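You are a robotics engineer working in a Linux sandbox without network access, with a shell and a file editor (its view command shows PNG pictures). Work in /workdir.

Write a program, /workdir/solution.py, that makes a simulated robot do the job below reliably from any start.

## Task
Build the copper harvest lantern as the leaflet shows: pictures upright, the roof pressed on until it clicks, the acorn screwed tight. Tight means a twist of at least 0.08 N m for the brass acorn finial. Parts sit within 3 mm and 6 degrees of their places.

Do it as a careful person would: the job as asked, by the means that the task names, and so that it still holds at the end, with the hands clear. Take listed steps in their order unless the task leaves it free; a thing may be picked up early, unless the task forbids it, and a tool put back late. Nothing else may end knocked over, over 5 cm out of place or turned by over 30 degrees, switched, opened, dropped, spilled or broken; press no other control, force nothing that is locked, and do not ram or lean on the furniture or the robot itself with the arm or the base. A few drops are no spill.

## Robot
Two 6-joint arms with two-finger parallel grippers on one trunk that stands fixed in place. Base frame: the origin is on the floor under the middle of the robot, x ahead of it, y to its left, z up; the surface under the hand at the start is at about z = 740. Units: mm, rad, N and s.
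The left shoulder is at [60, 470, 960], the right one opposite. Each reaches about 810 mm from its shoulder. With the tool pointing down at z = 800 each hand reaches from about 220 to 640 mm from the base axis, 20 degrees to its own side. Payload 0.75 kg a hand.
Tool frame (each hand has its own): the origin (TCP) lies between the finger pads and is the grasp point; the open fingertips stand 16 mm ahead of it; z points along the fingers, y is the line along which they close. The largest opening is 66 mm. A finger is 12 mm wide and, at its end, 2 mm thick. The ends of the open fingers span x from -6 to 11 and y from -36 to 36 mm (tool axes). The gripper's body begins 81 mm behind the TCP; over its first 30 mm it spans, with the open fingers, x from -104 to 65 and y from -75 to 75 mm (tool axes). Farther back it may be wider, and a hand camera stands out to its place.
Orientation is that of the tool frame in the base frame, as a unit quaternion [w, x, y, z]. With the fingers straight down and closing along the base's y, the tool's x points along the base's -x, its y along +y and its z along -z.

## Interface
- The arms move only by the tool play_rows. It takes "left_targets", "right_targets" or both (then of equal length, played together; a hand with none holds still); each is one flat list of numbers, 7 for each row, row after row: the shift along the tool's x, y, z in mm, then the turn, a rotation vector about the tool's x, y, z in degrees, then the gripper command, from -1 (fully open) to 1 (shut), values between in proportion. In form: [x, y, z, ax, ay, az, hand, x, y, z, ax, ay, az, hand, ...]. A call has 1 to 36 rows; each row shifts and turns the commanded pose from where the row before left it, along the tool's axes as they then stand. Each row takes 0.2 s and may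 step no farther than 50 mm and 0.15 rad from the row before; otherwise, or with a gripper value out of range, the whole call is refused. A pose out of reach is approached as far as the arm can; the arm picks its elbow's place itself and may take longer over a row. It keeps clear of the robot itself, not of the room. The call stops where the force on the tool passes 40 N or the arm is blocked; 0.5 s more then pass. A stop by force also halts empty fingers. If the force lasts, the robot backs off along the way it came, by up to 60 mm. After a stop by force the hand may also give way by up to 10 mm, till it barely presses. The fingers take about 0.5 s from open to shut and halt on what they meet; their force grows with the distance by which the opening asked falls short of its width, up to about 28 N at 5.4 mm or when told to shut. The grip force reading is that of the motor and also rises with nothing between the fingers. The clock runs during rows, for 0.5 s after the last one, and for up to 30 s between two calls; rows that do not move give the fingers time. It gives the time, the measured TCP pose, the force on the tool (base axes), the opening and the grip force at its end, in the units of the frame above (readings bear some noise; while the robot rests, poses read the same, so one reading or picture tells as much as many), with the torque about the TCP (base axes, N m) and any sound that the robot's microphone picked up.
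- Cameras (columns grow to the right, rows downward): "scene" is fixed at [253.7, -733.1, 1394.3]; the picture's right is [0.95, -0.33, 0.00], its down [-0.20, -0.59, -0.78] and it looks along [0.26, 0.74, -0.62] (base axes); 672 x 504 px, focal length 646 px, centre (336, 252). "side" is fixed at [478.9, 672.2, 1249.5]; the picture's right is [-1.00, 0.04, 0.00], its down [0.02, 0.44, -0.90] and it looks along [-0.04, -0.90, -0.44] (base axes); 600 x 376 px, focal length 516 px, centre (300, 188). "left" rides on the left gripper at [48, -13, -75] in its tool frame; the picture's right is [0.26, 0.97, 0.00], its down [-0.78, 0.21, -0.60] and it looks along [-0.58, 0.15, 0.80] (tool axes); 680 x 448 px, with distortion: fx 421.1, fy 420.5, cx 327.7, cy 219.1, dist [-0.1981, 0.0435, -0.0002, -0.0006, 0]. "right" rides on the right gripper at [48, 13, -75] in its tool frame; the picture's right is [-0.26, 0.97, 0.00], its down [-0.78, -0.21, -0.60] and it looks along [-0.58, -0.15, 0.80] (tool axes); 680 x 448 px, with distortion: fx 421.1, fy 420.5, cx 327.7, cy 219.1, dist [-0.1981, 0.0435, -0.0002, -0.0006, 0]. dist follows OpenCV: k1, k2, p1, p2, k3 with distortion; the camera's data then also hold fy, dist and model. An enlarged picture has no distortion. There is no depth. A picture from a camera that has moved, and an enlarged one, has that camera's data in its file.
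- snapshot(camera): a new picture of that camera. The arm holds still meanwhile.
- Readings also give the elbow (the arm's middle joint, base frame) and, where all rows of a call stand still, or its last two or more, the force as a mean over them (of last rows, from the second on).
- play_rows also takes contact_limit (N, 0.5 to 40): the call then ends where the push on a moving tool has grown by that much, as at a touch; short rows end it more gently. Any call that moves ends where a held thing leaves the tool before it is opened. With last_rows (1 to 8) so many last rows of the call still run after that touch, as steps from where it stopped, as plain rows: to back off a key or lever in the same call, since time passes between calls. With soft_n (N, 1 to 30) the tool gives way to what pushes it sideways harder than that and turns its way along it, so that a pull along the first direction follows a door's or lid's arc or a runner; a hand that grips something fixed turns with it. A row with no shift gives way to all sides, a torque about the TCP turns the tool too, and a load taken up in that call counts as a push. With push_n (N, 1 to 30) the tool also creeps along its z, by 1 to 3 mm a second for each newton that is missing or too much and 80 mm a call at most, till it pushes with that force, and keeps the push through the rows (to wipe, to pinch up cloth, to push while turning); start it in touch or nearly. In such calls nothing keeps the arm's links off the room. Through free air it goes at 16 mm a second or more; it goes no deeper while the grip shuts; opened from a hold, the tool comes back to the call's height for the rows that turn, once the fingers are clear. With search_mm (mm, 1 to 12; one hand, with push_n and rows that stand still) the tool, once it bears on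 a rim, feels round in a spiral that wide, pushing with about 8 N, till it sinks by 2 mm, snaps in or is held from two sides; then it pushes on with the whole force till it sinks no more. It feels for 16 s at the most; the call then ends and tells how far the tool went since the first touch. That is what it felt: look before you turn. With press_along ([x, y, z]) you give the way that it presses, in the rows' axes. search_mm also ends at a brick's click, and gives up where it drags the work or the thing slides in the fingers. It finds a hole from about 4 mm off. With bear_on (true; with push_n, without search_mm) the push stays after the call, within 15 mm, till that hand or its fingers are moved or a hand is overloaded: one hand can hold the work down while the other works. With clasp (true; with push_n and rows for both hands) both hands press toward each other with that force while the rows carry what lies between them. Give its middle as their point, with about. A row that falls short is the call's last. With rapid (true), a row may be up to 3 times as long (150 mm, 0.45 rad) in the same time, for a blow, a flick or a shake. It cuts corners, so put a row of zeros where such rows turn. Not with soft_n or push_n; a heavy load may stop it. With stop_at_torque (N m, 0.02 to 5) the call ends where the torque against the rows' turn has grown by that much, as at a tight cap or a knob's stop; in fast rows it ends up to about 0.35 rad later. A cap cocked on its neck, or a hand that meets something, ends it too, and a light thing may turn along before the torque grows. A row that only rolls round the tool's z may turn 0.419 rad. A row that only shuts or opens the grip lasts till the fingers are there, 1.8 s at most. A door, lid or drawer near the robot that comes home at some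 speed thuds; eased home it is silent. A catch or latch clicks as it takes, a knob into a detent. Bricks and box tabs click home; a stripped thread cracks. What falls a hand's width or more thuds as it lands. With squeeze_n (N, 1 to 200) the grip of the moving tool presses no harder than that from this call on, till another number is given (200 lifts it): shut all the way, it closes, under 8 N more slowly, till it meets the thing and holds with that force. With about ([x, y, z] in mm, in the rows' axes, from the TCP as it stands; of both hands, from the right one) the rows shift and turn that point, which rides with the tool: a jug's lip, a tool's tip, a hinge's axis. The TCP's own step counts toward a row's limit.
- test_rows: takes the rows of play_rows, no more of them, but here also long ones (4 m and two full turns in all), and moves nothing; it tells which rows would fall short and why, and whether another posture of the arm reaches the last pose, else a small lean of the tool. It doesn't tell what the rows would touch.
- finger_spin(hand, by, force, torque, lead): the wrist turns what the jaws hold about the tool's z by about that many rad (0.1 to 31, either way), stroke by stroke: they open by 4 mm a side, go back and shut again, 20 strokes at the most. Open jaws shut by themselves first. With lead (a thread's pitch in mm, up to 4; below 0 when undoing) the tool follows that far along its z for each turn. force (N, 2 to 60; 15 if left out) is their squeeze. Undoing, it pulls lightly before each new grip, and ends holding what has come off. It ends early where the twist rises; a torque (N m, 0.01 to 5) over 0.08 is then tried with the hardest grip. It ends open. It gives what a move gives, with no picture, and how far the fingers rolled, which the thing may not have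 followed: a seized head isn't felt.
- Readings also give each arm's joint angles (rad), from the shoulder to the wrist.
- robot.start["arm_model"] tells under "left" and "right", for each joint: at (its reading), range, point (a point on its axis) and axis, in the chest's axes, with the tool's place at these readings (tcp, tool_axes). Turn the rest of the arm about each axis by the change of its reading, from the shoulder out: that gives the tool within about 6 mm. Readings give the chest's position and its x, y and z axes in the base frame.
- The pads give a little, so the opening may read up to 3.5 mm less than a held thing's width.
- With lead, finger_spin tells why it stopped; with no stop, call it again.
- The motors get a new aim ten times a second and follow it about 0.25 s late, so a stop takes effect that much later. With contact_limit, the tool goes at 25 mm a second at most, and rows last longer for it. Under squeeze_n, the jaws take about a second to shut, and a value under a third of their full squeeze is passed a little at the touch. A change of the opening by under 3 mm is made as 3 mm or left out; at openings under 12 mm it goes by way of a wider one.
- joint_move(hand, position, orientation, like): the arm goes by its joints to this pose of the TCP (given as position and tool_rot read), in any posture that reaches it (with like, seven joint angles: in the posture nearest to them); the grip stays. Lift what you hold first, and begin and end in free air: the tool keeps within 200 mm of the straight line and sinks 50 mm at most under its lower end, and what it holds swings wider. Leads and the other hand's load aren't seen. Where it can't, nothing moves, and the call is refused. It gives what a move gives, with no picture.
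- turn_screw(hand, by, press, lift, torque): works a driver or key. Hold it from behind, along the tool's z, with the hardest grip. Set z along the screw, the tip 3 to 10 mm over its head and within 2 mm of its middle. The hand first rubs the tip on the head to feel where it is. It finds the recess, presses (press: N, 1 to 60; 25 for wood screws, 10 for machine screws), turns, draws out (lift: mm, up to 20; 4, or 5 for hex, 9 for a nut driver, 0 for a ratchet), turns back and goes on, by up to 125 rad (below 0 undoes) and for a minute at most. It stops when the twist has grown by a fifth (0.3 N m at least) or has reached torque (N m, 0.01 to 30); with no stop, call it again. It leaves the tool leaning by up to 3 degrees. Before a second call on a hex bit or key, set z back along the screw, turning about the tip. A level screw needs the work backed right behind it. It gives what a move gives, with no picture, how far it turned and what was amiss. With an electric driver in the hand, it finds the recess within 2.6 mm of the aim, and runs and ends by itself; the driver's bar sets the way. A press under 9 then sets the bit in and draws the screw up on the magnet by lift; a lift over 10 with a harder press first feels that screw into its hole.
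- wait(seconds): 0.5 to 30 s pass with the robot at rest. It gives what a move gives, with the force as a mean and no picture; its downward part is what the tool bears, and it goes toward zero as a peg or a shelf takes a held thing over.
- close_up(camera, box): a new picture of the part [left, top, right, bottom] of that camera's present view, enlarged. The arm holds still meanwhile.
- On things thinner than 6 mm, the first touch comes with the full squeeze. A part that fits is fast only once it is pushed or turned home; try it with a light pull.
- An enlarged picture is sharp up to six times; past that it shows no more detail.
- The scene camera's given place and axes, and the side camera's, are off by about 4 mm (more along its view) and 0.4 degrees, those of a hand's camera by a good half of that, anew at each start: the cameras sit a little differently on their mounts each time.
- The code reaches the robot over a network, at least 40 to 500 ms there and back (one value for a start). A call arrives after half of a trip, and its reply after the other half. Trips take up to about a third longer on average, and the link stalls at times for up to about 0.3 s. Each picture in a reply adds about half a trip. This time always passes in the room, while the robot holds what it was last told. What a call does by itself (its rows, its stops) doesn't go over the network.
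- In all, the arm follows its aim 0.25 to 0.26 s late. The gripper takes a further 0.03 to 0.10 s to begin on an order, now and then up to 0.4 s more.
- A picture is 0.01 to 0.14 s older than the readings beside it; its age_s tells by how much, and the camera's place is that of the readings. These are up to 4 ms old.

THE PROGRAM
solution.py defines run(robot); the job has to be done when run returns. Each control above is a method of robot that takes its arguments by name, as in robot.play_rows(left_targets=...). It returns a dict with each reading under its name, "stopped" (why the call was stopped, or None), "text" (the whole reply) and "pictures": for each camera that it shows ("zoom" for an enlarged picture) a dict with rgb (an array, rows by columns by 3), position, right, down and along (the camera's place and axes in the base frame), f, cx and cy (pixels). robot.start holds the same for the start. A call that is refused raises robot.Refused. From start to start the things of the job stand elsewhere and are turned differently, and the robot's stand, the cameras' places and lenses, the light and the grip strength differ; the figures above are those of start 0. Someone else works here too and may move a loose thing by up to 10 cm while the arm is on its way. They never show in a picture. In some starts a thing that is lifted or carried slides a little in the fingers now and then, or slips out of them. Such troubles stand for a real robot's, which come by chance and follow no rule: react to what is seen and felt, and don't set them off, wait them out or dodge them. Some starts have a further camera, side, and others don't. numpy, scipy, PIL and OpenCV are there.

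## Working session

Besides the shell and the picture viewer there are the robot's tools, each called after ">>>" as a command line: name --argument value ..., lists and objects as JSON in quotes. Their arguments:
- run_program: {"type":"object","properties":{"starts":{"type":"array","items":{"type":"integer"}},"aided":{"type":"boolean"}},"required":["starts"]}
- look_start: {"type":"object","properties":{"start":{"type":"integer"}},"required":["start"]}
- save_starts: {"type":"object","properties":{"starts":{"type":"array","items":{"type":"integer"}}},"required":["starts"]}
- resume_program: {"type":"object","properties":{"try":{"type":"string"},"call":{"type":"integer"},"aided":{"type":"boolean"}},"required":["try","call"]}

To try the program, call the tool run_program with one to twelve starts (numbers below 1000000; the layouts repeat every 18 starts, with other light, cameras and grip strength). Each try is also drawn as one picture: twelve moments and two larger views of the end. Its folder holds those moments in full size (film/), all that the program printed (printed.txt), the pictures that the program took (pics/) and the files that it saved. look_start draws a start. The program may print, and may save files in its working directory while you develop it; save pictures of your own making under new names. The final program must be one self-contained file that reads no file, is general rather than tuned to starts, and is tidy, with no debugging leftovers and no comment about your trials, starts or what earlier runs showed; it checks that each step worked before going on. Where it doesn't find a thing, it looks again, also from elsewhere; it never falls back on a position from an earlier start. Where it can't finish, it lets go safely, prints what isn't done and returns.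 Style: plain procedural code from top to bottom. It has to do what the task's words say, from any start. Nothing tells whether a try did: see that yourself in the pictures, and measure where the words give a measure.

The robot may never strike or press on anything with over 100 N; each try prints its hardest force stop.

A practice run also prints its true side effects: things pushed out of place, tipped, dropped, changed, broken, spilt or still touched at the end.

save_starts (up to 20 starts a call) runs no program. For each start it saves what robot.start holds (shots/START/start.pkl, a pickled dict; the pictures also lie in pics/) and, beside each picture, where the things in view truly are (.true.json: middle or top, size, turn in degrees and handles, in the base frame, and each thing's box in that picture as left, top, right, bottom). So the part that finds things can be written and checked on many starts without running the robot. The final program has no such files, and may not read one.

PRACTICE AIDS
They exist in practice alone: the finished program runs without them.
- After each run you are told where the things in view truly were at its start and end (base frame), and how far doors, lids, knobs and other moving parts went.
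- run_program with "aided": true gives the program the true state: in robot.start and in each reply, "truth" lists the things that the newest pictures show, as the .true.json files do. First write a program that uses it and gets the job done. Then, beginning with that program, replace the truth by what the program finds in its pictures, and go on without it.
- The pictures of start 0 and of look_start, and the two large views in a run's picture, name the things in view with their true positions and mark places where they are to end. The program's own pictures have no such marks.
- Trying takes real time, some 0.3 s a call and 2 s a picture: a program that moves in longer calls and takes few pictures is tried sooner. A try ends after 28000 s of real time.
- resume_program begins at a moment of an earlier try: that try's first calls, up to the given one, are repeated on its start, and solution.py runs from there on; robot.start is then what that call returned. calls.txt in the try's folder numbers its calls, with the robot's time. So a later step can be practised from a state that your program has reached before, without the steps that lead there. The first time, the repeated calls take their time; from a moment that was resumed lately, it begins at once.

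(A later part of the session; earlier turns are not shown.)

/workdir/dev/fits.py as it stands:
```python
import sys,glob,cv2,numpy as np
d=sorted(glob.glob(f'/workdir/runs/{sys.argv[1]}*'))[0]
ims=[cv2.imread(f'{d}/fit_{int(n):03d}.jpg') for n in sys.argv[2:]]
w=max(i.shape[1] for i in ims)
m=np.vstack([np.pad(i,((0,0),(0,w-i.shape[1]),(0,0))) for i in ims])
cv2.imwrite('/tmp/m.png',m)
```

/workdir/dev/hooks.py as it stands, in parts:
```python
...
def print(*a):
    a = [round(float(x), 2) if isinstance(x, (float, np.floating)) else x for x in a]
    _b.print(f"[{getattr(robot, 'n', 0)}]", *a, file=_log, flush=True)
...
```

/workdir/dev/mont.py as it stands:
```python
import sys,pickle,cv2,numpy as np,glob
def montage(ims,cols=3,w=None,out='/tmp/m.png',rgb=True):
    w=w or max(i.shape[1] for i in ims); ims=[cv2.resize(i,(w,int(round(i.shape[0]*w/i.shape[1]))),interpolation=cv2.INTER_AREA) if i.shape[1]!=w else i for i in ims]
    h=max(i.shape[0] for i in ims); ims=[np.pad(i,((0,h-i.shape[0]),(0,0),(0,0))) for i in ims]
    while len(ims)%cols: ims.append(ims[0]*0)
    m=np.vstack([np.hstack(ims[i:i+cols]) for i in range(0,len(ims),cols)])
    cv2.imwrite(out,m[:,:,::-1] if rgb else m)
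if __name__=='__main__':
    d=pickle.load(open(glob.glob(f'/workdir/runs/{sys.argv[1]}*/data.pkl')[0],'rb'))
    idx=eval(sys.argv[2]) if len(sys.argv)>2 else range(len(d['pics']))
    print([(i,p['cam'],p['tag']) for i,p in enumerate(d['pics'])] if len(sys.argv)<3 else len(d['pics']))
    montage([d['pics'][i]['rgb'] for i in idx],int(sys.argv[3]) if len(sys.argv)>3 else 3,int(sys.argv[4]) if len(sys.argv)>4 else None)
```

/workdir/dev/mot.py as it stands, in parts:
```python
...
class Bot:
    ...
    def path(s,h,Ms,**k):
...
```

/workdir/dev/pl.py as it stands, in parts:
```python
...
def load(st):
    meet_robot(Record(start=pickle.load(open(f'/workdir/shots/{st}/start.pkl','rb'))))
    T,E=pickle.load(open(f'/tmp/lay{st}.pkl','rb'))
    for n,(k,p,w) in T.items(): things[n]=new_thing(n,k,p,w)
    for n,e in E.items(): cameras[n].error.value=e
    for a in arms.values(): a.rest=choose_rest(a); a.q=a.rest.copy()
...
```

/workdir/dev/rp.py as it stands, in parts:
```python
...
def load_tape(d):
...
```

```bash
cd /workdir && cat > dev/ja.py <<'EOF'
import pickle,glob,numpy as np
np.set_printoptions(precision=1,suppress=True,linewidth=200)
bins=[0.7,2,4,8,16,40,120,5000]
R={f[-13:-4]:pickle.load(open(f,'rb')) for f in sorted(glob.glob('/tmp/jl_029*.pkl'))}
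for j in range(6):
    print('joint',j)
    for a,b in zip(bins,bins[1:]):
        row=[]
        for k,L in R.items():
            for r in L:
                if not r['free'] or r['stopped'] or r['way'][j]==0: continue
                d=1000*(r['goal']-r['q0'])[j]
                if a<=abs(d)<b and np.sign(d)==r['way'][j]:
                    row.append((1000*(r['q']-r['goal'])[j]*r['way'][j],(r['q']-r['q0'])[j]*1000/d,1000*r['fr'][j]))
        row=np.array(row)
        if len(row): print(f'  {a:5}-{b:<5} n={len(row):4} overshoot pct10/50/90',np.percentile(row[:,0],[2,10,50,90,98]),'rms %.1f'%np.sqrt((row[:,0]**2).mean()),'stuck %.2f'%(np.abs(row[:,1])<0.25).mean(),'fr %.1f'%row[:,2].mean())
EOF
python3 dev/ja.py
```

```text
joint 0
    0.7-2     n= 454 overshoot pct10/50/90 [-2.3 -1.6 -0.5  2.2  4.4] rms 1.7 stuck 0.31 fr 5.3
      2-4     n= 242 overshoot pct10/50/90 [-3.4 -2.6 -0.7  2.4  5. ] rms 2.2 stuck 0.28 fr 5.3
      4-8     n= 114 overshoot pct10/50/90 [-5.6 -4.4 -0.8  3.4  5. ] rms 3.0 stuck 0.17 fr 5.1
      8-16    n=  45 overshoot pct10/50/90 [-5.4 -3.3  0.4  3.6  6.3] rms 2.9 stuck 0.00 fr 5.3
     16-40    n=  49 overshoot pct10/50/90 [-6.  -3.3 -1.1  1.7  4.1] rms 2.5 stuck 0.00 fr 4.9
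     40-120   n=  43 overshoot pct10/50/90 [-6.3 -5.6 -1.1  2.2  5.1] rms 3.4 stuck 0.00 fr 5.0
    120-5000  n= 461 overshoot pct10/50/90 [-18.   -6.3   0.8   8.2  29.1] rms 18.4 stuck 0.00 fr 4.8
joint 1
    0.7-2     n= 365 overshoot pct10/50/90 [-2.3 -1.7 -0.7  2.4  6.2] rms 2.0 stuck 0.41 fr 13.5
      2-4     n= 229 overshoot pct10/50/90 [-3.5 -3.  -0.9  3.5  6. ] rms 2.6 stuck 0.38 fr 13.4
      4-8     n= 153 overshoot pct10/50/90 [-6.1 -5.  -1.1  3.6  7.9] rms 3.7 stuck 0.29 fr 13.7
      8-16    n=  61 overshoot pct10/50/90 [-16.6 -13.4  -0.7   5.1   9.6] rms 7.0 stuck 0.15 fr 13.7
     16-40    n= 152 overshoot pct10/50/90 [-10.8  -6.7  -1.3   4.2   7.3] rms 4.5 stuck 0.01 fr 13.3
     40-120   n= 362 overshoot pct10/50/90 [-11.5  -5.7   0.5   5.2   9.4] rms 5.1 stuck 0.00 fr 13.2
    120-5000  n= 395 overshoot pct10/50/90 [-16.9  -9.6   0.4  12.6  23.8] rms 9.2 stuck 0.00 fr 12.7
joint 2
    0.7-2     n= 273 overshoot pct10/50/90 [-4.5 -2.2  0.6  6.2  9.5] rms 3.9 stuck 0.13 fr 7.0
      2-4     n= 284 overshoot pct10/50/90 [-6.7 -3.7 -0.4  4.8  8. ] rms 3.7 stuck 0.22 fr 7.0
      4-8     n= 304 overshoot pct10/50/90 [-8.3 -5.5 -0.7  6.3  9.2] rms 4.6 stuck 0.16 fr 7.1
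      8-16    n= 170 overshoot pct10/50/90 [-9.6 -7.4 -0.3  6.6 14.7] rms 6.0 stuck 0.09 fr 7.0
     16-40    n= 257 overshoot pct10/50/90 [-16.2  -8.   -0.5   6.   10.1] rms 6.0 stuck 0.01 fr 6.9
     40-120   n= 170 overshoot pct10/50/90 [-26.4 -10.2   0.1   8.2  18.3] rms 9.6 stuck 0.01 fr 7.1
    120-5000  n= 456 overshoot pct10/50/90 [-21.1 -12.   -0.6  11.3  25.1] rms 11.7 stuck 0.00 fr 6.9
joint 3
    0.7-2     n= 422 overshoot pct10/50/90 [-5.9 -2.9  0.5  3.9  6.5] rms 5.2 stuck 0.11 fr 3.0
      2-4     n= 418 overshoot pct10/50/90 [-4.9 -3.   0.8  4.5  7.5] rms 6.2 stuck 0.14 fr 3.0
      4-8     n= 298 overshoot pct10/50/90 [-5.6 -3.9  0.8  5.   8.5] rms 3.7 stuck 0.09 fr 3.2
      8-16    n= 131 overshoot pct10/50/90 [-9.1 -5.3 -0.1  5.5  8.5] rms 4.5 stuck 0.02 fr 3.5
     16-40    n=  71 overshoot pct10/50/90 [-9.3 -5.8 -0.6  4.5  9.8] rms 4.6 stuck 0.00 fr 3.6
     40-120   n=  69 overshoot pct10/50/90 [-12.9  -5.3   0.6   6.7  12.7] rms 10.5 stuck 0.01 fr 3.6
    120-5000  n= 358 overshoot pct10/50/90 [-18.8 -11.5  -3.1   4.4  13.9] rms 10.6 stuck 0.00 fr 4.2
joint 4
    0.7-2     n= 218 overshoot pct10/50/90 [-6.7 -3.5  0.7  5.5  8.5] rms 4.1 stuck 0.04 fr 2.7
      2-4     n= 307 overshoot pct10/50/90 [-7.7 -3.9  1.1  5.9 10.9] rms 4.5 stuck 0.10 fr 2.8
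      4-8     n= 331 overshoot pct10/50/90 [-7.1 -4.5  1.4  6.9  9.6] rms 4.5 stuck 0.08 fr 2.7
      8-16    n= 100 overshoot pct10/50/90 [-8.9 -4.4  0.8  4.7  7.6] rms 4.1 stuck 0.02 fr 3.1
     16-40    n=  81 overshoot pct10/50/90 [-10.   -5.5  -1.6   5.1  10.3] rms 4.9 stuck 0.00 fr 2.9
     40-120   n= 395 overshoot pct10/50/90 [-23.5  -7.1  -0.7   4.8   8.3] rms 6.7 stuck 0.00 fr 3.1
    120-5000  n= 532 overshoot pct10/50/90 [-14.6  -7.8  -0.3   7.5  13.6] rms 6.4 stuck 0.00 fr 3.5
joint 5
    0.7-2     n= 385 overshoot pct10/50/90 [-3.7 -1.8  0.2  4.2  7.3] rms 2.8 stuck 0.39 fr 5.0
      2-4     n= 311 overshoot pct10/50/90 [-4.  -2.8 -0.1  4.1  7.5] rms 3.2 stuck 0.22 fr 4.9
      4-8     n= 191 overshoot pct10/50/90 [-5.7 -4.3 -0.2  4.5  7.5] rms 3.3 stuck 0.12 fr 4.9
      8-16    n= 101 overshoot pct10/50/90 [-7.3 -5.3 -0.4  3.9  7.9] rms 4.0 stuck 0.00 fr 4.8
     16-40    n=  91 overshoot pct10/50/90 [-9.1 -4.7 -0.4  4.2  6.1] rms 4.0 stuck 0.00 fr 4.9
     40-120   n=  74 overshoot pct10/50/90 [-9.5 -6.1  0.1  5.1 10.6] rms 12.0 stuck 0.01 fr 5.3
    120-5000  n= 521 overshoot pct10/50/90 [-17.   -9.   -0.7   9.   30. ] rms 13.9 stuck 0.00 fr 4.7
```

```bash
cd /workdir && cat dev/x_b.py; cat > dev/jb.py <<'EOF'
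import pickle,glob,numpy as np
np.set_printoptions(precision=1,suppress=True,linewidth=200)
R={f[-13:-4]:pickle.load(open(f,'rb')) for f in sorted(glob.glob('/tmp/jl_029*.pkl'))}
F0=np.array([5,12,6,3,3,4.5])
def ev(gb,gf,F0=F0):
    E=[[] for _ in range(6)]; Z=[]
    for k,L in R.items():
        st={a:[np.zeros(6),F0.copy()] for a in('left','right')}
        for r in L:
            if not r['free'] or r['stopped']: continue
            b,f=st[r['arm']]; w=r['way']
            y=1000*(r['bias']+w*r['fr']+r['goal']-r['q'])
            slid=(w!=0)&((r['q']-r['q0'])*w>0.0015)
            e=np.clip(y-b-w*f,-20,20)*slid
            if r['who'] in('settle','line_up_over','take_hold'):
                for j in range(6):
                    if slid[j]: E[j].append(e[j])
            b+=gb*e; f+=gf*e*w
    return np.array([np.sqrt(np.mean(np.square(e))) for e in E]),np.array([st[a][1] for a in st]).mean(0)
for gb,gf in[(0.5,0.15),(0.35,0.15),(0.35,0.05),(0.25,0.1),(0.25,0.03),(0.15,0.05),(0.15,0.15),(0.05,0.05)]: print(gb,gf,*ev(gb,gf))
EOF
python3 dev/jb.py
```

```text
def run(r):
    global robot
    robot=r; tot=0
    for k,a in enumerate([1.0]*3+[.3]*4+[.12]*22):
        n=int(np.ceil(a/.1)); rep=r.play_rows(right_targets=[0,0,0,0,0,np.degrees(a)/n,1]*n); tot+=a
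        w=r.wait(seconds=1); t=r.snapshot(camera='scene')['truth']
        if k==0: print([x for x in t if 'acorn' in str(x)])
        g=lambda s:[x for x in t if s in str(x)][0]
        f=lambda x:[v for k,v in x.items() if 'turn' in k]
        print('%.2f'%tot,'q6',w['right_joint angles'][6],'Tz',rep['right_torque'][2],w['right_torque'][2],'Fz',w['right_contact_force'][2],f(g('acorn')),f(g('roof')),[l for l in rep['text'].split('\n') if 'heard' in l])
        if w['right_joint angles'][6]>2.95: break
0.5 0.15 [2.6 3.8 5.3 3.7 4.7 3.8] [ 5.1 15.1  6.6  5.1  3.   4.7]
0.35 0.15 [2.4 3.7 5.2 3.5 4.5 3.6] [ 5.1 15.4  7.5  4.7  2.8  4.8]
0.35 0.05 [2.3 3.8 5.2 3.5 4.5 3.5] [ 4.7 14.4  7.7  3.4  2.2  4.6]
0.25 0.1 [2.3 3.7 5.2 3.4 4.4 3.5] [ 5.  15.3  8.1  3.9  2.5  4.6]
0.25 0.03 [2.2 3.8 5.2 3.5 4.4 3.4] [ 4.6 13.9  7.8  3.3  2.3  4.6]
0.15 0.05 [2.2 3.8 5.3 3.4 4.4 3.4] [ 4.8 14.5  8.3  3.2  2.3  4.5]
0.15 0.15 [2.3 3.8 5.4 3.4 4.4 3.5] [ 5.3 15.8  8.6  4.2  2.3  4.7]
0.05 0.05 [2.2 4.2 5.9 3.4 4.5 3.3] [ 4.9 14.4  8.5  3.   2.5  4.5]
```

```bash
cd /workdir && grep -n "STEP 10" -A32 runs/029_start25/log.txt | cut -c1-200 | head -50
```

```text
158:[545] STEP 10 screw the acorn on tight
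159-[547]    table: frame 105 0.95 | holde 315 0.91 | acorn 75 0.91
160-[547] aside acorn left 30 30 [508.5  174.72 754.3 ] 7.35
161-[552]    look acorn [ 0.03 -0.16  0.03  0.63 -0.02  0.08] 0.88 0.68 4 0.68 1.01
162-[564]    look acorn [ 0.08  0.21 -0.25  0.2  -0.01  0.02] 0.87 0.73 4 0.72 0.98
163-[569]    took 25.2 [ 0.88 -0.14  0.84  0.07 -0.09 -0.16]
164-[574]    load [-0.47  0.36  0.36 -0.22 -1.36  0.01] 0.73 right 0.64 left 0.74 0.75 0.98
165-[581]    set down [-0.71  0.52 -1.28  0.15  0.22  0.34]
166-[591]    look acorn [-0.11 -4.59 -0.4  -1.64 -0.02 -0.2 ] 0.87 0.76 4 0.38 3.99 | 0.77 1.00
167-[591] aside acorn left 40 57 [500. 160. 740.] 9.94
168-[594]    look acorn [-0.06 -0.42 -0.54 -0.75  0.   -0.09] 0.84 0.64 2 0.64 1.08
169-[599]    look acorn [-0.1   0.03 -0.29  0.26 -0.    0.03] 0.87 0.72 2 0.72 1.03
170-[608]    took 25.8 [-3.07 -1.74  0.88 -0.   -0.09  0.21]
171-[612]    load [-1.88 -1.11  0.38  0.12 -1.01 -0.04] 0.8 left 0.80 0.69 1.34 | 0.80 1.05
172-[615]    set down [ 1.23 -0.72  1.89  0.19 -0.45 -0.19]
173-[623]    look acorn [ 2.38 -0.77  0.27 -0.   -0.01 -4.42] 0.81 0.8 2 0.45 2.90 | 0.76 1.16 | 0.83 0.97
174-[623] acorn left 0 4.56
175-[630]    look acorn [-0.29  1.39  0.32  0.    0.   11.35] 0.85 0.75 4 0.80 0.82
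176-[640]    look acorn [-0.06 -0.13  0.26  0.   -0.   -7.82] 0.86 0.86 4 0.78 1.10
177-[643]    took 25.8 [-0.26 -0.63 -0.89  0.07  0.09  0.01]
178-[651]    base [ 0.49 -0.17 -0.21  0.21  0.07 -0.01] 0.84 0.84 0.99
179-[651]    load [-2.09 -0.73  1.2  -0.13  1.07  0.  ] 0.66 scene 0.57 right 0.50 left 0.70 side 0.62 0.63 1.44 | 0.76 1.01
180-[662]    base [-0.34  3.4   0.12  0.09  0.04 -1.73] 0.84 0.64 1.69 | 0.84 1.00
181-[662]    load [ 1.93  0.7   0.24 -0.11  0.34  0.01] 0.7 scene 0.71 right 0.59 left 0.68 side 0.57 0.49 1.93 | 0.68 1.06
182-[662]    over [-1.97 -0.77 -0.08 -0.33  0.71  1.76]
183-[673]    base [-0.76  3.06 -0.01  0.03 -0.01 -0.06] 0.84 0.63 1.72 | 0.84 1.00
184-[673]    load [-2.32 -0.75 -0.36 -0.11  2.36  0.02] 0.69 scene 0.59 right 0.58 left 0.73 side 0.61 0.63 1.18 | 0.67 1.18 | 0.73 0.96
185-[673]    over [-4.86 -1.98  3.51  0.11  2.47  0.09]
186-[684]    base [ 0.    0.29  0.16  0.   -0.06 -0.22] 0.84 0.84 1.00
187-[684]    load [1.09 1.14 0.67 0.74 0.32 0.04] 0.69 scene 0.70 right 0.52 left 0.64 side 0.62 0.60 1.54 | 0.74 0.94
188-[684]    over [-0.02  0.23 -5.01  1.    0.3   0.32]
189-[685]    lower 4.0 [ 0.34  0.47  5.52  0.09  0.2  -0.01] [-4.2  7.9 -6.1] ['heard: snap']
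190-[700]    opening 0.0 25.8
```

```bash
cd /workdir && sed -n 1,60p dev/rp.py | head -40; cat > dev/ac.py <<'EOF'
import sys,re,glob; sys.path.insert(0,'/workdir/dev')
import rp, numpy as np
np.set_printoptions(precision=1,suppress=True,linewidth=200)
for d in sorted(glob.glob('/workdir/runs/02[89]_*')):
    log=open(d+'/log.txt').read()
    m=list(re.finditer(r'\[(\d+)\]    lower 4.0 \[([^\]]*)\].*\n(?=\[\d+\]    (stroke|opening))',log))
    if not m: continue
    n=int(m[0].group(1)); arm=re.findall(r'\] acorn (\w+) ',log)[-1]
    T=rp.load_tape(d.split('/')[-1])
    p0=np.array(T[n][2][arm+'_position'])
    print(d[-11:],arm,m[0].group(2)[:20],'fold %.2f'%T[n][2][arm+'_joint angles'][3],[(np.array(T[n+k][2][arm+'_position'])-p0).round(1).tolist() for k in (1,2,3)], re.findall(r'stroke (\d+)',log)[-1:] )
EOF
python3 dev/ac.py
```

```text
"""offline replay helpers"""
import os; os.environ["OMP_NUM_THREADS"]=os.environ["OPENBLAS_NUM_THREADS"]="1"
import glob,pickle,sys,time,json
for f in sorted(glob.glob('/workdir/src/[0-9]*.py')): exec(compile(open(f).read(),f,'exec'))
cv2.setNumThreads(1)
np.set_printoptions(precision=2,suppress=True,linewidth=200)
from mont import montage
from kin import truth
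class End(Exception): pass
def run_dir(d): return d if '/' in d else sorted(glob.glob(f'/workdir/runs/{d}*'))[0]
def load_pic(f): return {**json.load(open(f[:-3]+'json')),'rgb':cv2.imread(f)[...,::-1].copy()}
def load_tape(d):
    d=run_dir(d); f=open(d+'/tape.pkl','rb'); out=[]
    while True:
        try: out.append(pickle.load(f))
        except Exception: break
    files=sorted(glob.glob(d+'/pics/*.png'),key=lambda f:int(os.path.basename(f).split('_')[0]))
    for _,_,reply in out:
        for k,p in reply.get('pictures',{}).items():
            f=next((f for f in files if k in os.path.basename(f)),None)
            if f: files.remove(f)
            p['file']=f
    return out
def decode(reply):
    if 'pictures' in reply: reply={**reply,'pictures':{k:{**p,'rgb':cv2.imread(p['file'])[...,::-1].copy()} for k,p in reply['pictures'].items()}}
    return reply
def old_survey(st):
    d=f'/workdir/runs/01{2+(st>8)}_start{st}'
    meet_robot(Record(start=pickle.load(open(f'/workdir/shots/{st}/start.pkl','rb'))))
    fs=[f for f in sorted(glob.glob(d+'/pics/*.png')) if '/000_' not in f]
    vs=[make_view(f.split('_')[-1][:-4],load_pic(f)) for f in fs]
    return [v for v in vs if v.camera.name not in arms],[v for v in vs if v.camera.name in arms]
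class Replay:
    replay=True
    class Refused(Exception): pass
    def __init__(s,d,stop=None): s.t=load_tape(d); s.n=0; s.start=decode(s.t[0][2]); s.stop=stop
    def __getattr__(s,name):
        def call(**kw):
            s.n+=1
            if s.n>=len(s.t) or s.n==s.stop: raise End('end of tape')
/028_start0 right  0.44 -0.37  5.2   0 fold 1.15 [[0.4, -0.4, 0.0], [-0.6, -1.3, 0.0], [-1.0, -1.9, -0.2]] ['115']
028_start12 left  2.28  1.55  5.26  0 fold 1.91 [[0.0, 1.1, -0.2], [-0.3, 1.3, -0.4], [0.3, 1.1, -0.5]] ['125']
028_start13 left -0.46 -1.1   5.34 -0 fold 0.84 [[-1.0, 0.5, 0.1], [0.1, 0.9, -0.8], [0.1, 0.8, -0.8]] ['114']
028_start14 left -0.23 -0.34  5.1  -0 fold 0.72 [[-1.2, 1.0, 0.0], [-1.2, 0.8, 0.0], [-1.5, 0.9, 0.0]] ['117']
/028_start3 right 0.   0.5  5.18 0.35  fold 1.24 [[-0.6, 0.0, -0.5], [-0.6, 0.0, -0.8], [-0.6, 0.0, -0.8]] ['117']
029_start19 right -0.18  0.43  5.41  0 fold 1.19 [[-0.2, 1.3, 1.7], [0.3, 0.1, 1.8], [0.3, -0.1, 2.6]] ['131']
029_start20 right -1.09  0.25  5.32  0 fold 1.27 [[-0.9, -1.4, -0.1], [-1.1, -0.8, -0.2], [-1.2, -0.7, -0.1]] ['115']
029_start22 right  1.99  0.01  7.22 -0 fold 1.26 [[0.8, -0.7, -1.8], [0.2, -1.1, -2.1], [0.2, -1.0, -2.1]] ['119']
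029_start24 right -0.18  0.12  5.45  0 fold 1.18 [[0.0, -0.2, -0.5], [0.0, -0.5, -0.9], [0.1, -0.5, -0.9]] ['112']
029_start25 left  0.34  0.47  5.52  0 fold 0.73 [[-0.1, 0.7, 2.5], [0.6, 0.4, 2.1], [0.4, 0.9, 2.2]] []
029_start26 left  0.11 -0.13  5.17 -0 fold 0.78 [[-0.8, 0.2, -0.7], [-1.0, 0.6, -0.9], [-1.0, 0.5, -0.9]] ['112']
029_start27 right -0.23 -0.26  4.98  0 fold 1.57 [[-1.2, 0.3, -0.5], [-0.9, 0.3, -0.6], [-0.8, 0.8, -0.7]] ['117']
029_start29 left -0.09  1.58  5.71  0 fold 0.84 [[0.2, 0.5, 1.0], [1.2, 0.1, 0.4], [1.2, 0.1, 0.4]] ['115']
029_start33 right -0.03 -0.15  5.17 -0 fold 1.17 [[-0.7, -0.1, -0.1], [0.0, 0.4, -0.6], [0.1, 0.3, -0.6]] ['112']
029_start34 right  0.28  0.32  5.43  0 fold 1.05 [[-0.8, -0.3, 0.4], [-0.3, -0.1, 0.5], [-0.3, 0.0, 0.5]] ['114']
029_start35 left 0.29 0.19 6.22 0.09  fold 0.78 [[0.1, 0.5, -0.3], [-0.3, 1.3, 0.1], [-0.1, 1.3, -0.1]] ['114']
```

```bash
cd /workdir && python3 dev/fits.py 029_start25 651 662 673 684
```

```text
(no output)
```

View /tmp/m.png

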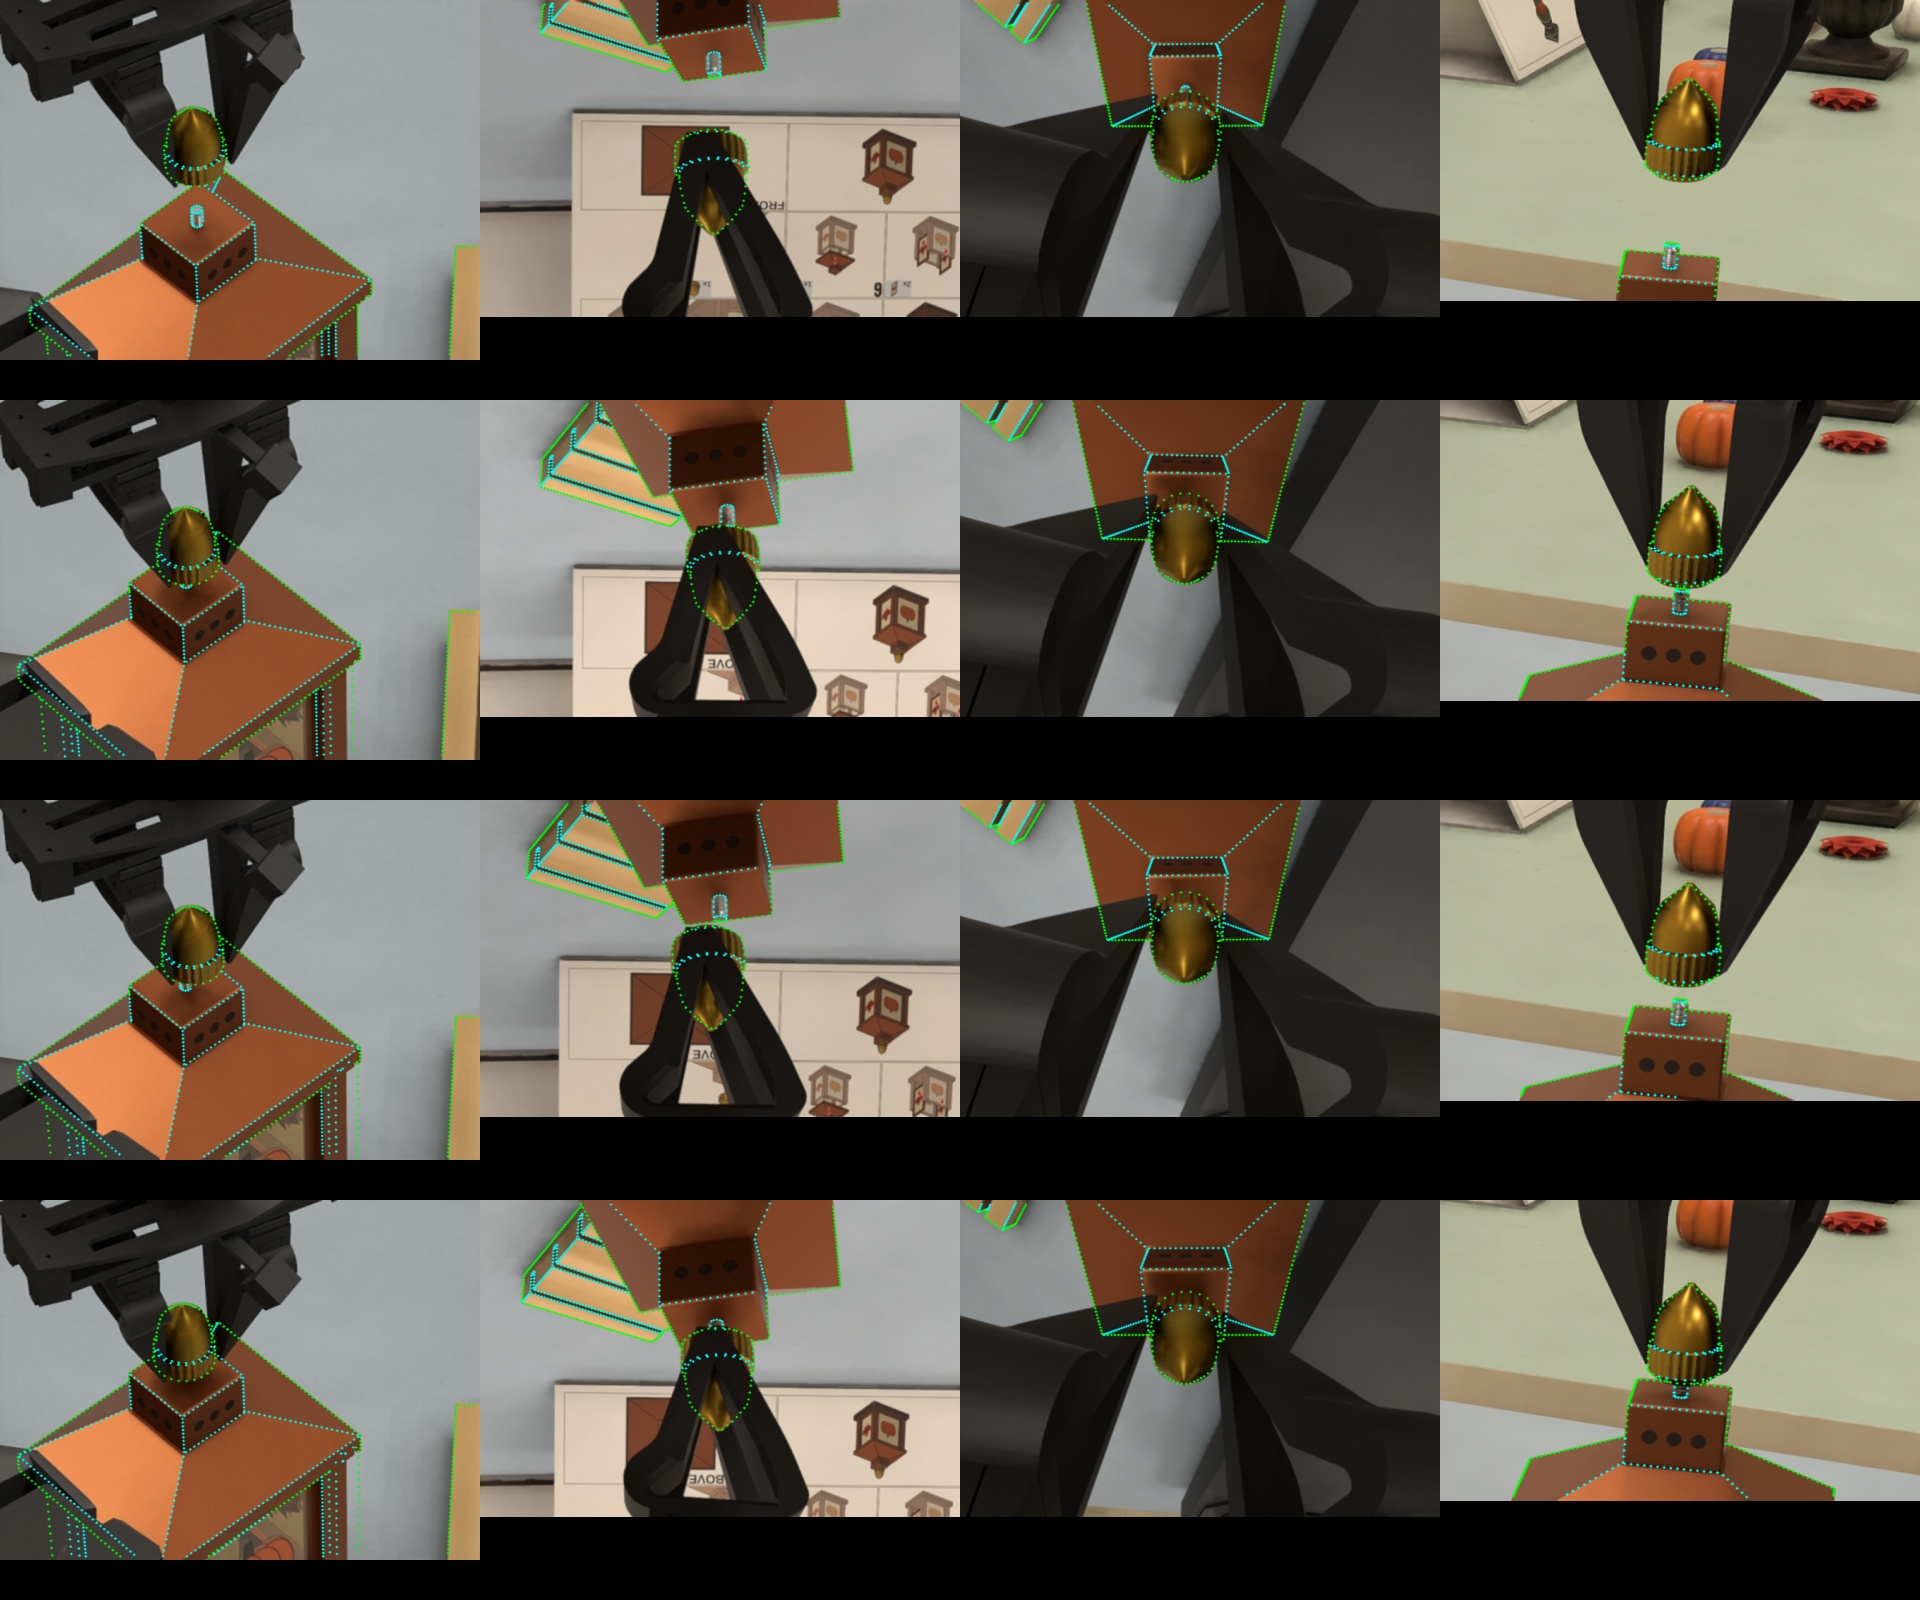

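```bash
cd /workdir && tail -12 runs/029_start28/log.txt | cut -c1-170; tail -3 runs/029_start28/calls.txt | cut -c1-200; cat runs/029_start28/printed.txt | tail -5; ls runs/029_start28 | grep -v -E "^(fit|state)_"; cat dev/sym.py
```

```text
[655]    set down [ 0.86  1.62  1.2   0.13 -0.35  0.23]
[663]    look acorn [ 3.56 -1.05  0.03  0.   -0.    0.78] 0.87 0.71 2 0.60 1.88 | 0.82 1.00
[663] acorn right 0 2.91
[668]    look acorn [-1.38  0.53  0.32 -0.   -0.   -2.45] 0.77 0.7 3 0.62 1.38 | 0.73 1.00
[673]    look acorn [-0.01 -0.25  0.19  0.01 -0.01  0.87] 0.78 0.72 3 0.71 1.07
[676]    took 25.8 [ 0.91 -0.5  -0.06  0.17  0.12 -0.11]
[679] Trouble: a move was stopped: stopped in row 6 (right hand): the held thing left the tool; the commanded pose is now the measured one.
[686]    table: frame 106 0.89 | holde 320 0.94
[717]    seated acorn [ 7.63  3.02 -1.93 -0.09  0.12  0.01] 0.17 0.06 5.91 | 0.14 1.43 | 0.17 1.25
[717]    find again acorn 0.0 [ 592.64 -381.44  740.53] table
[747]    seated acorn [3.4  2.66 0.81 0.01 0.05 0.06] 0.15 0.06 6.92 | 0.15 1.22
[747]    find again acorn 0.0 [ 592.64 -381.44  740.53] table
776 1282.8 s play_rows
777 1282.9 s snapshot
778 1288.3 s play_rows
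calls.txt
cases.txt
film
film.png
log.txt
pics
printed.txt
solution.py
tape.pkl
"""symbolic run of the job: python3 dev/sym.py first last [v]  (seed<18: undisturbed)"""
import sys; sys.path.insert(0,'/workdir/dev')
import rp; from st import *
G=rp.__dict__; out=[]; S=Record(low=[],n=0)
def P(*a): out.append(' '.join(str(round(float(x),2) if isinstance(x,(float,np.floating)) else x) for x in a))
nop=lambda *a,**k:None
G.update(DEG=np.ones(6),CASE=nop,KEEP=nop,NOTE=nop,NOTES=lambda:'',SAVE=nop,TILT=tilt,print=P)
class Refused(Exception): pass
def audit(arm,q):
    tool=tool_pose(arm,q); pts=carry(tool,hand_points(arm.opening)); who=sys._getframe(2)
    names=[]
    while who and len(names)<4:
        if who.f_code.co_name not in('play','follow','slide','expect_free','f_play','settle'): names.append(who.f_code.co_name)
        who=who.f_back
    for t in things.values():
        if t is arm.load or t is S.target or t.astray or (names[0] in('stroke','roll','set_jaws','screw_acorn_tight','ease_off') and t.kind=='acorn'): continue
        if 'drag' in names and (t is S.base or t in riders(S.base)): continue
        if 'press_roof' in names and t.kind=='roof': continue
        d=distance_to([t],pts)
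        if d<1: S.low.append(f"{'<'.join(names[:3])}:{t.name}")
    if distance_to_furniture(pts)<0: S.low.append(f"{'<'.join(names[:3])}:furniture")
    if arm_gap(arm,q,arm.other.q)<-5: S.low.append(f"{'<'.join(names[:3])}:arm")
def f_play(arm,aims,**o):
    S.n+=1
    for aim in aims[::2]+[aims[-1]]:
        q=read_joints(arm,aim)
        if np.abs(q-arm.q).max()>1e-4: audit(arm,q)
        arm.q=q
    arm.aim=aims[-1]
    if arm.load is None: arm.opening=arm.asked
    else: arm.load.pose=tool_pose(arm)@arm.load.held
    if 'push_n' in o: sounds.append('snap')
    return {'stopped':None}
def f_shut(arm,thing,width): arm.asked=0; arm.opening=width
def free_at(t,place,gap):
    pts=carry(place,t.shape.skin); rs=riders(t)
    return distance_to([o for o in standing() if o is not t and o not in rs],pts)>gap and pts[:,0].min()>190 and pts[:,0].max()<720 and -430<place[1,3]<520
def displace(t,reach,gap,topple):
    for _ in range(200):
        a=S.r.uniform(0,6.3); d=reach*S.r.uniform(.3,1); c=middle(t)[:2]+d*np.array([np.cos(a),np.sin(a)])
        if topple and t.kind in('candle','acorn'): place=on_table(*c,S.r.uniform(0,6.3))@[r for r in t.shape.rests if not is_upright(r)][0]
        else: place=shift(d*np.cos(a),d*np.sin(a))@t.pose
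        if free_at(t,place,gap): place_at(t,place); P('DISTURB',t.name,place[:3,3].round(),place[:3,2]); return True
def f_look(arm,thing):
    S.target=thing
    if sys._getframe(1).f_code.co_name=='take_hold' and thing.where=='table' and S.moves and S.r.random()<.15:
        S.moves-=1; old=thing.pose
        if displace(thing,100,20,False): thing.astray=True; raise Trouble('(moved)')
_pick=pick_up
def f_pick(plan):
    fresh=plan.thing.where!='hand'; _pick(plan); t=plan.thing
    if fresh and S.slips and t.kind in('candle','acorn','ring','roof') and S.r.random()<.3:
        S.slips-=1; t.pose=t.taken_at; displace(t,70 if t.kind in('candle','acorn') else 15,3,True); t.taken_at=t.pose; plan.arm.opening=0; raise Trouble('(slipped)')
def f_check():
    if any(t.astray for t in things.values()): look_around()
    for t in things.values(): t.astray=False
_drag=drag
def f_drag(plan,base): S.base=base; _drag(plan,base)
def f_stroke(arm,acorn):
    roll(arm,STROKE_END-arm.side*arm.q[5]); acorn.twists+=[0]; return len(acorn.twists)>1
def f_regain(arm): arm.adrift=False
G.update(play=f_play,shut_on=f_shut,look_at=f_look,pick_up=f_pick,check_table=f_check,drag=f_drag,stroke=f_stroke,regain_aim=f_regain,pause=nop,sag=lambda a,q:0*q,
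  measure_load=nop,views_of=lambda *a:[],refit=nop,locate=nop,sits_at=lambda *a:True,snapshot=nop,find_again=nop,best_views=lambda *a:[],extra_twist=lambda *a:0)
_meet=meet_robot
def setup(st):
    _meet(Record(start=pickle.load(open(f'/workdir/shots/{st}/start.pkl','rb')),Refused=Refused)); k={'wide':0,'narrow':0}
    T,E=pickle.load(open(f'/workdir/dev/lay/lay{st}.pkl','rb'))
    for n,(k,p,w) in T.items(): things[n]=new_thing(n,k,p,w)
    for n,e in E.items(): cameras[n].error.value=e
    things['holder'].home=things['holder'].pose
    for a in arms.values(): a.rest=choose_rest(a); a.q=a.rest.copy(); a.friction=0*a.friction; a.aim=links(a,a.q)[2]; a.adrift=False
G['FRICTION']=0*FRICTION
def one(seed):
    out.clear(); S.low=[]; S.n=0; S.target=S.base=None; S.r=np.random.default_rng(seed); S.moves=S.slips=int(seed>=18); t0=time.time()
    G['survey']=lambda:setup(seed%18); G['meet_robot']=nop
    G['robot']=Record(Refused=Refused)
    try: run(None)
    except Exception as e:
        import traceback; out.append('CRASH '+traceback.format_exc()[-600:])
    h=things['holder']; off=length((h.pose-h.home)[:2,3])
    bad=[l for l in out if l.startswith(('Trouble','CRASH')) and '(' not in l[:10]]
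    print(seed,seed%18,'ok  ' if out[-1].endswith('built.') else 'FAIL',f'{time.time()-t0:.0f}s',things['frame'].pose[:2,3].round(),'aside',sum(l.startswith('aside') for l in out),f'holder off {off:.0f}' if off>20 else '',*dict.fromkeys(bad),*dict.fromkeys(S.low),flush=True)
    if 'v' in sys.argv: print('\n'.join(l[:170] for l in out if not l.startswith(' ')))
if __name__=='__main__':
    for seed in (range(int(sys.argv[1]),int(sys.argv[2])+1) if sys.argv[1].isdigit() else eval(sys.argv[1])): one(seed)
```

```bash
cd /workdir && for d in runs/02[89]_*; do echo -n "${d##*/}:$(ls $d/pics/*.png | wc -l)/$(wc -l < $d/calls.txt) "; done; echo; cat /sys/fs/cgroup/memory.events 2>/dev/null; cat /sys/fs/cgroup/memory.max 2>/dev/null; dmesg 2>/dev/null | tail -3; free -m; grep -n "aside\|STEP" runs/029_start28/log.txt | tail -5
```

```text
028_start0:269/858 028_start10:292/694 028_start11:294/700 028_start12:223/721 028_start13:314/906 028_start14:250/747 028_start2:143/322 028_start3:308/940 028_start6:138/334 028_start7:164/372 028_start8:65/149 028_start9:39/84 029_start19:296/970 029_start20:282/915 029_start22:411/1197 029_start24:257/799 029_start25:286/762 029_start26:299/895 029_start27:324/962 029_start28:319/778 029_start29:258/834 029_start33:279/873 029_start34:310/966 029_start35:285/887 
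               total        used        free      shared  buff/cache   available
Mem:            3984         359        3537          13         323        3624
Swap:              0           0           0
116:[447] STEP 7 put the holder back
118:[449] STEP 8 slide the second leaf pane in
142:[532] STEP 9 press the roof on until it clicks
172:[629] STEP 10 screw the acorn on tight
174:[631] aside acorn right 40 57 [ 590. -380.  740.] 7.25
```

View /workdir/runs/029_start28/film.png

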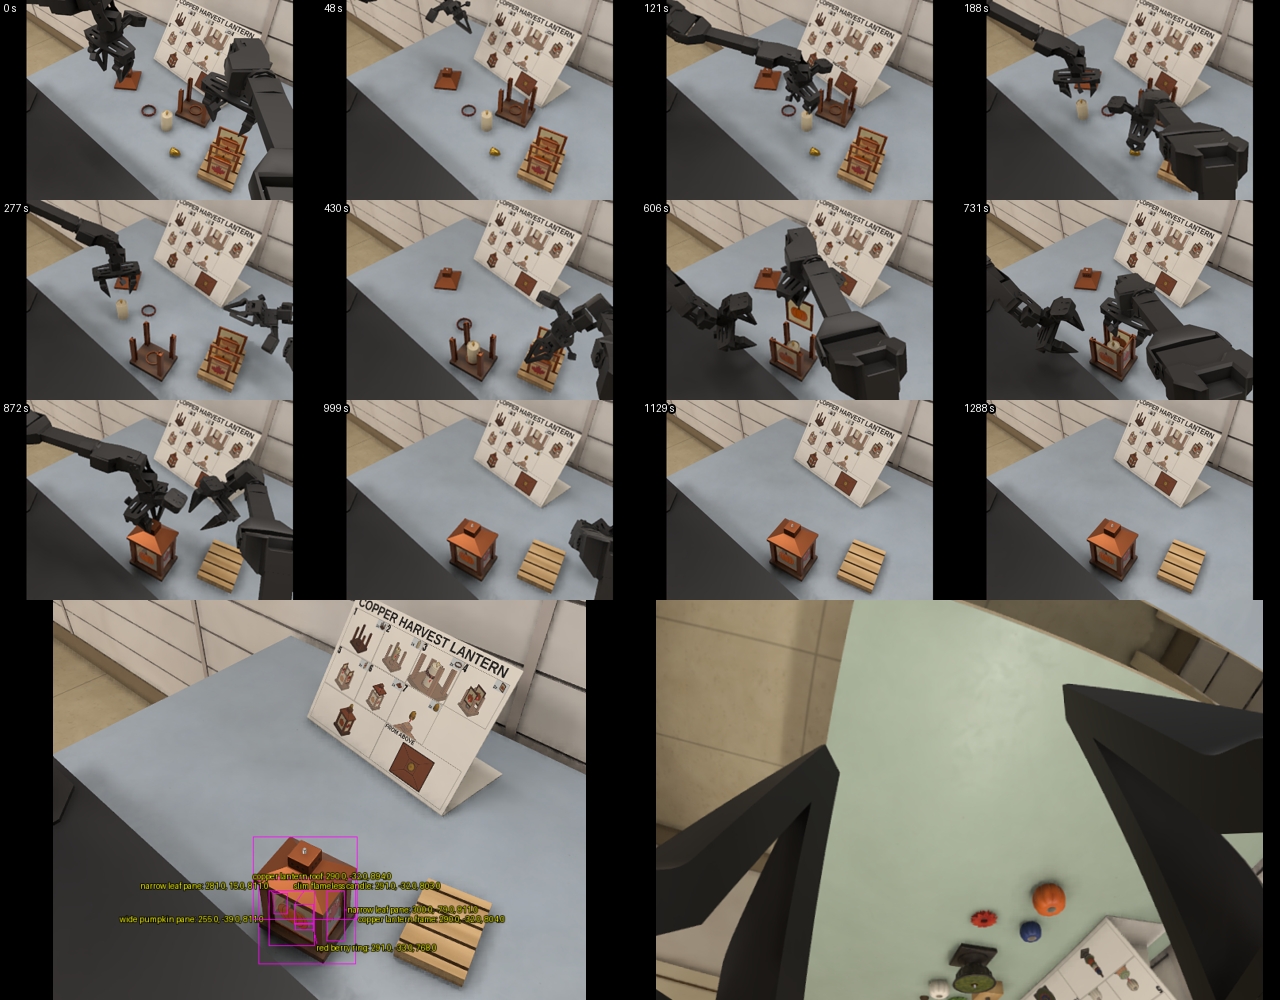

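```bash
sleep 45; cat /tmp/mem.txt; cd /workdir; cat dev/st.py
```

```text
0 406
1 445
2 445
3 445
4 445
5 445
6 445
7 445
8 445
9 445
10 445
CRASH End('end of tape')
207 830 :	 1149776 kB
VmSize:	 1096444
from rp import *
def state(run,n):
    for table, saved in zip((arms, cameras, things), pickle.load(open(run_dir(run)+f'/state_{n:03d}.pkl', 'rb'))):
        table.clear(); table.update(saved)
    for t in things.values(): t.shape = SHAPES[t.kind]
def tilt(T): return round(np.degrees(np.arccos(np.clip(-T[2,2],-1,1))))
```

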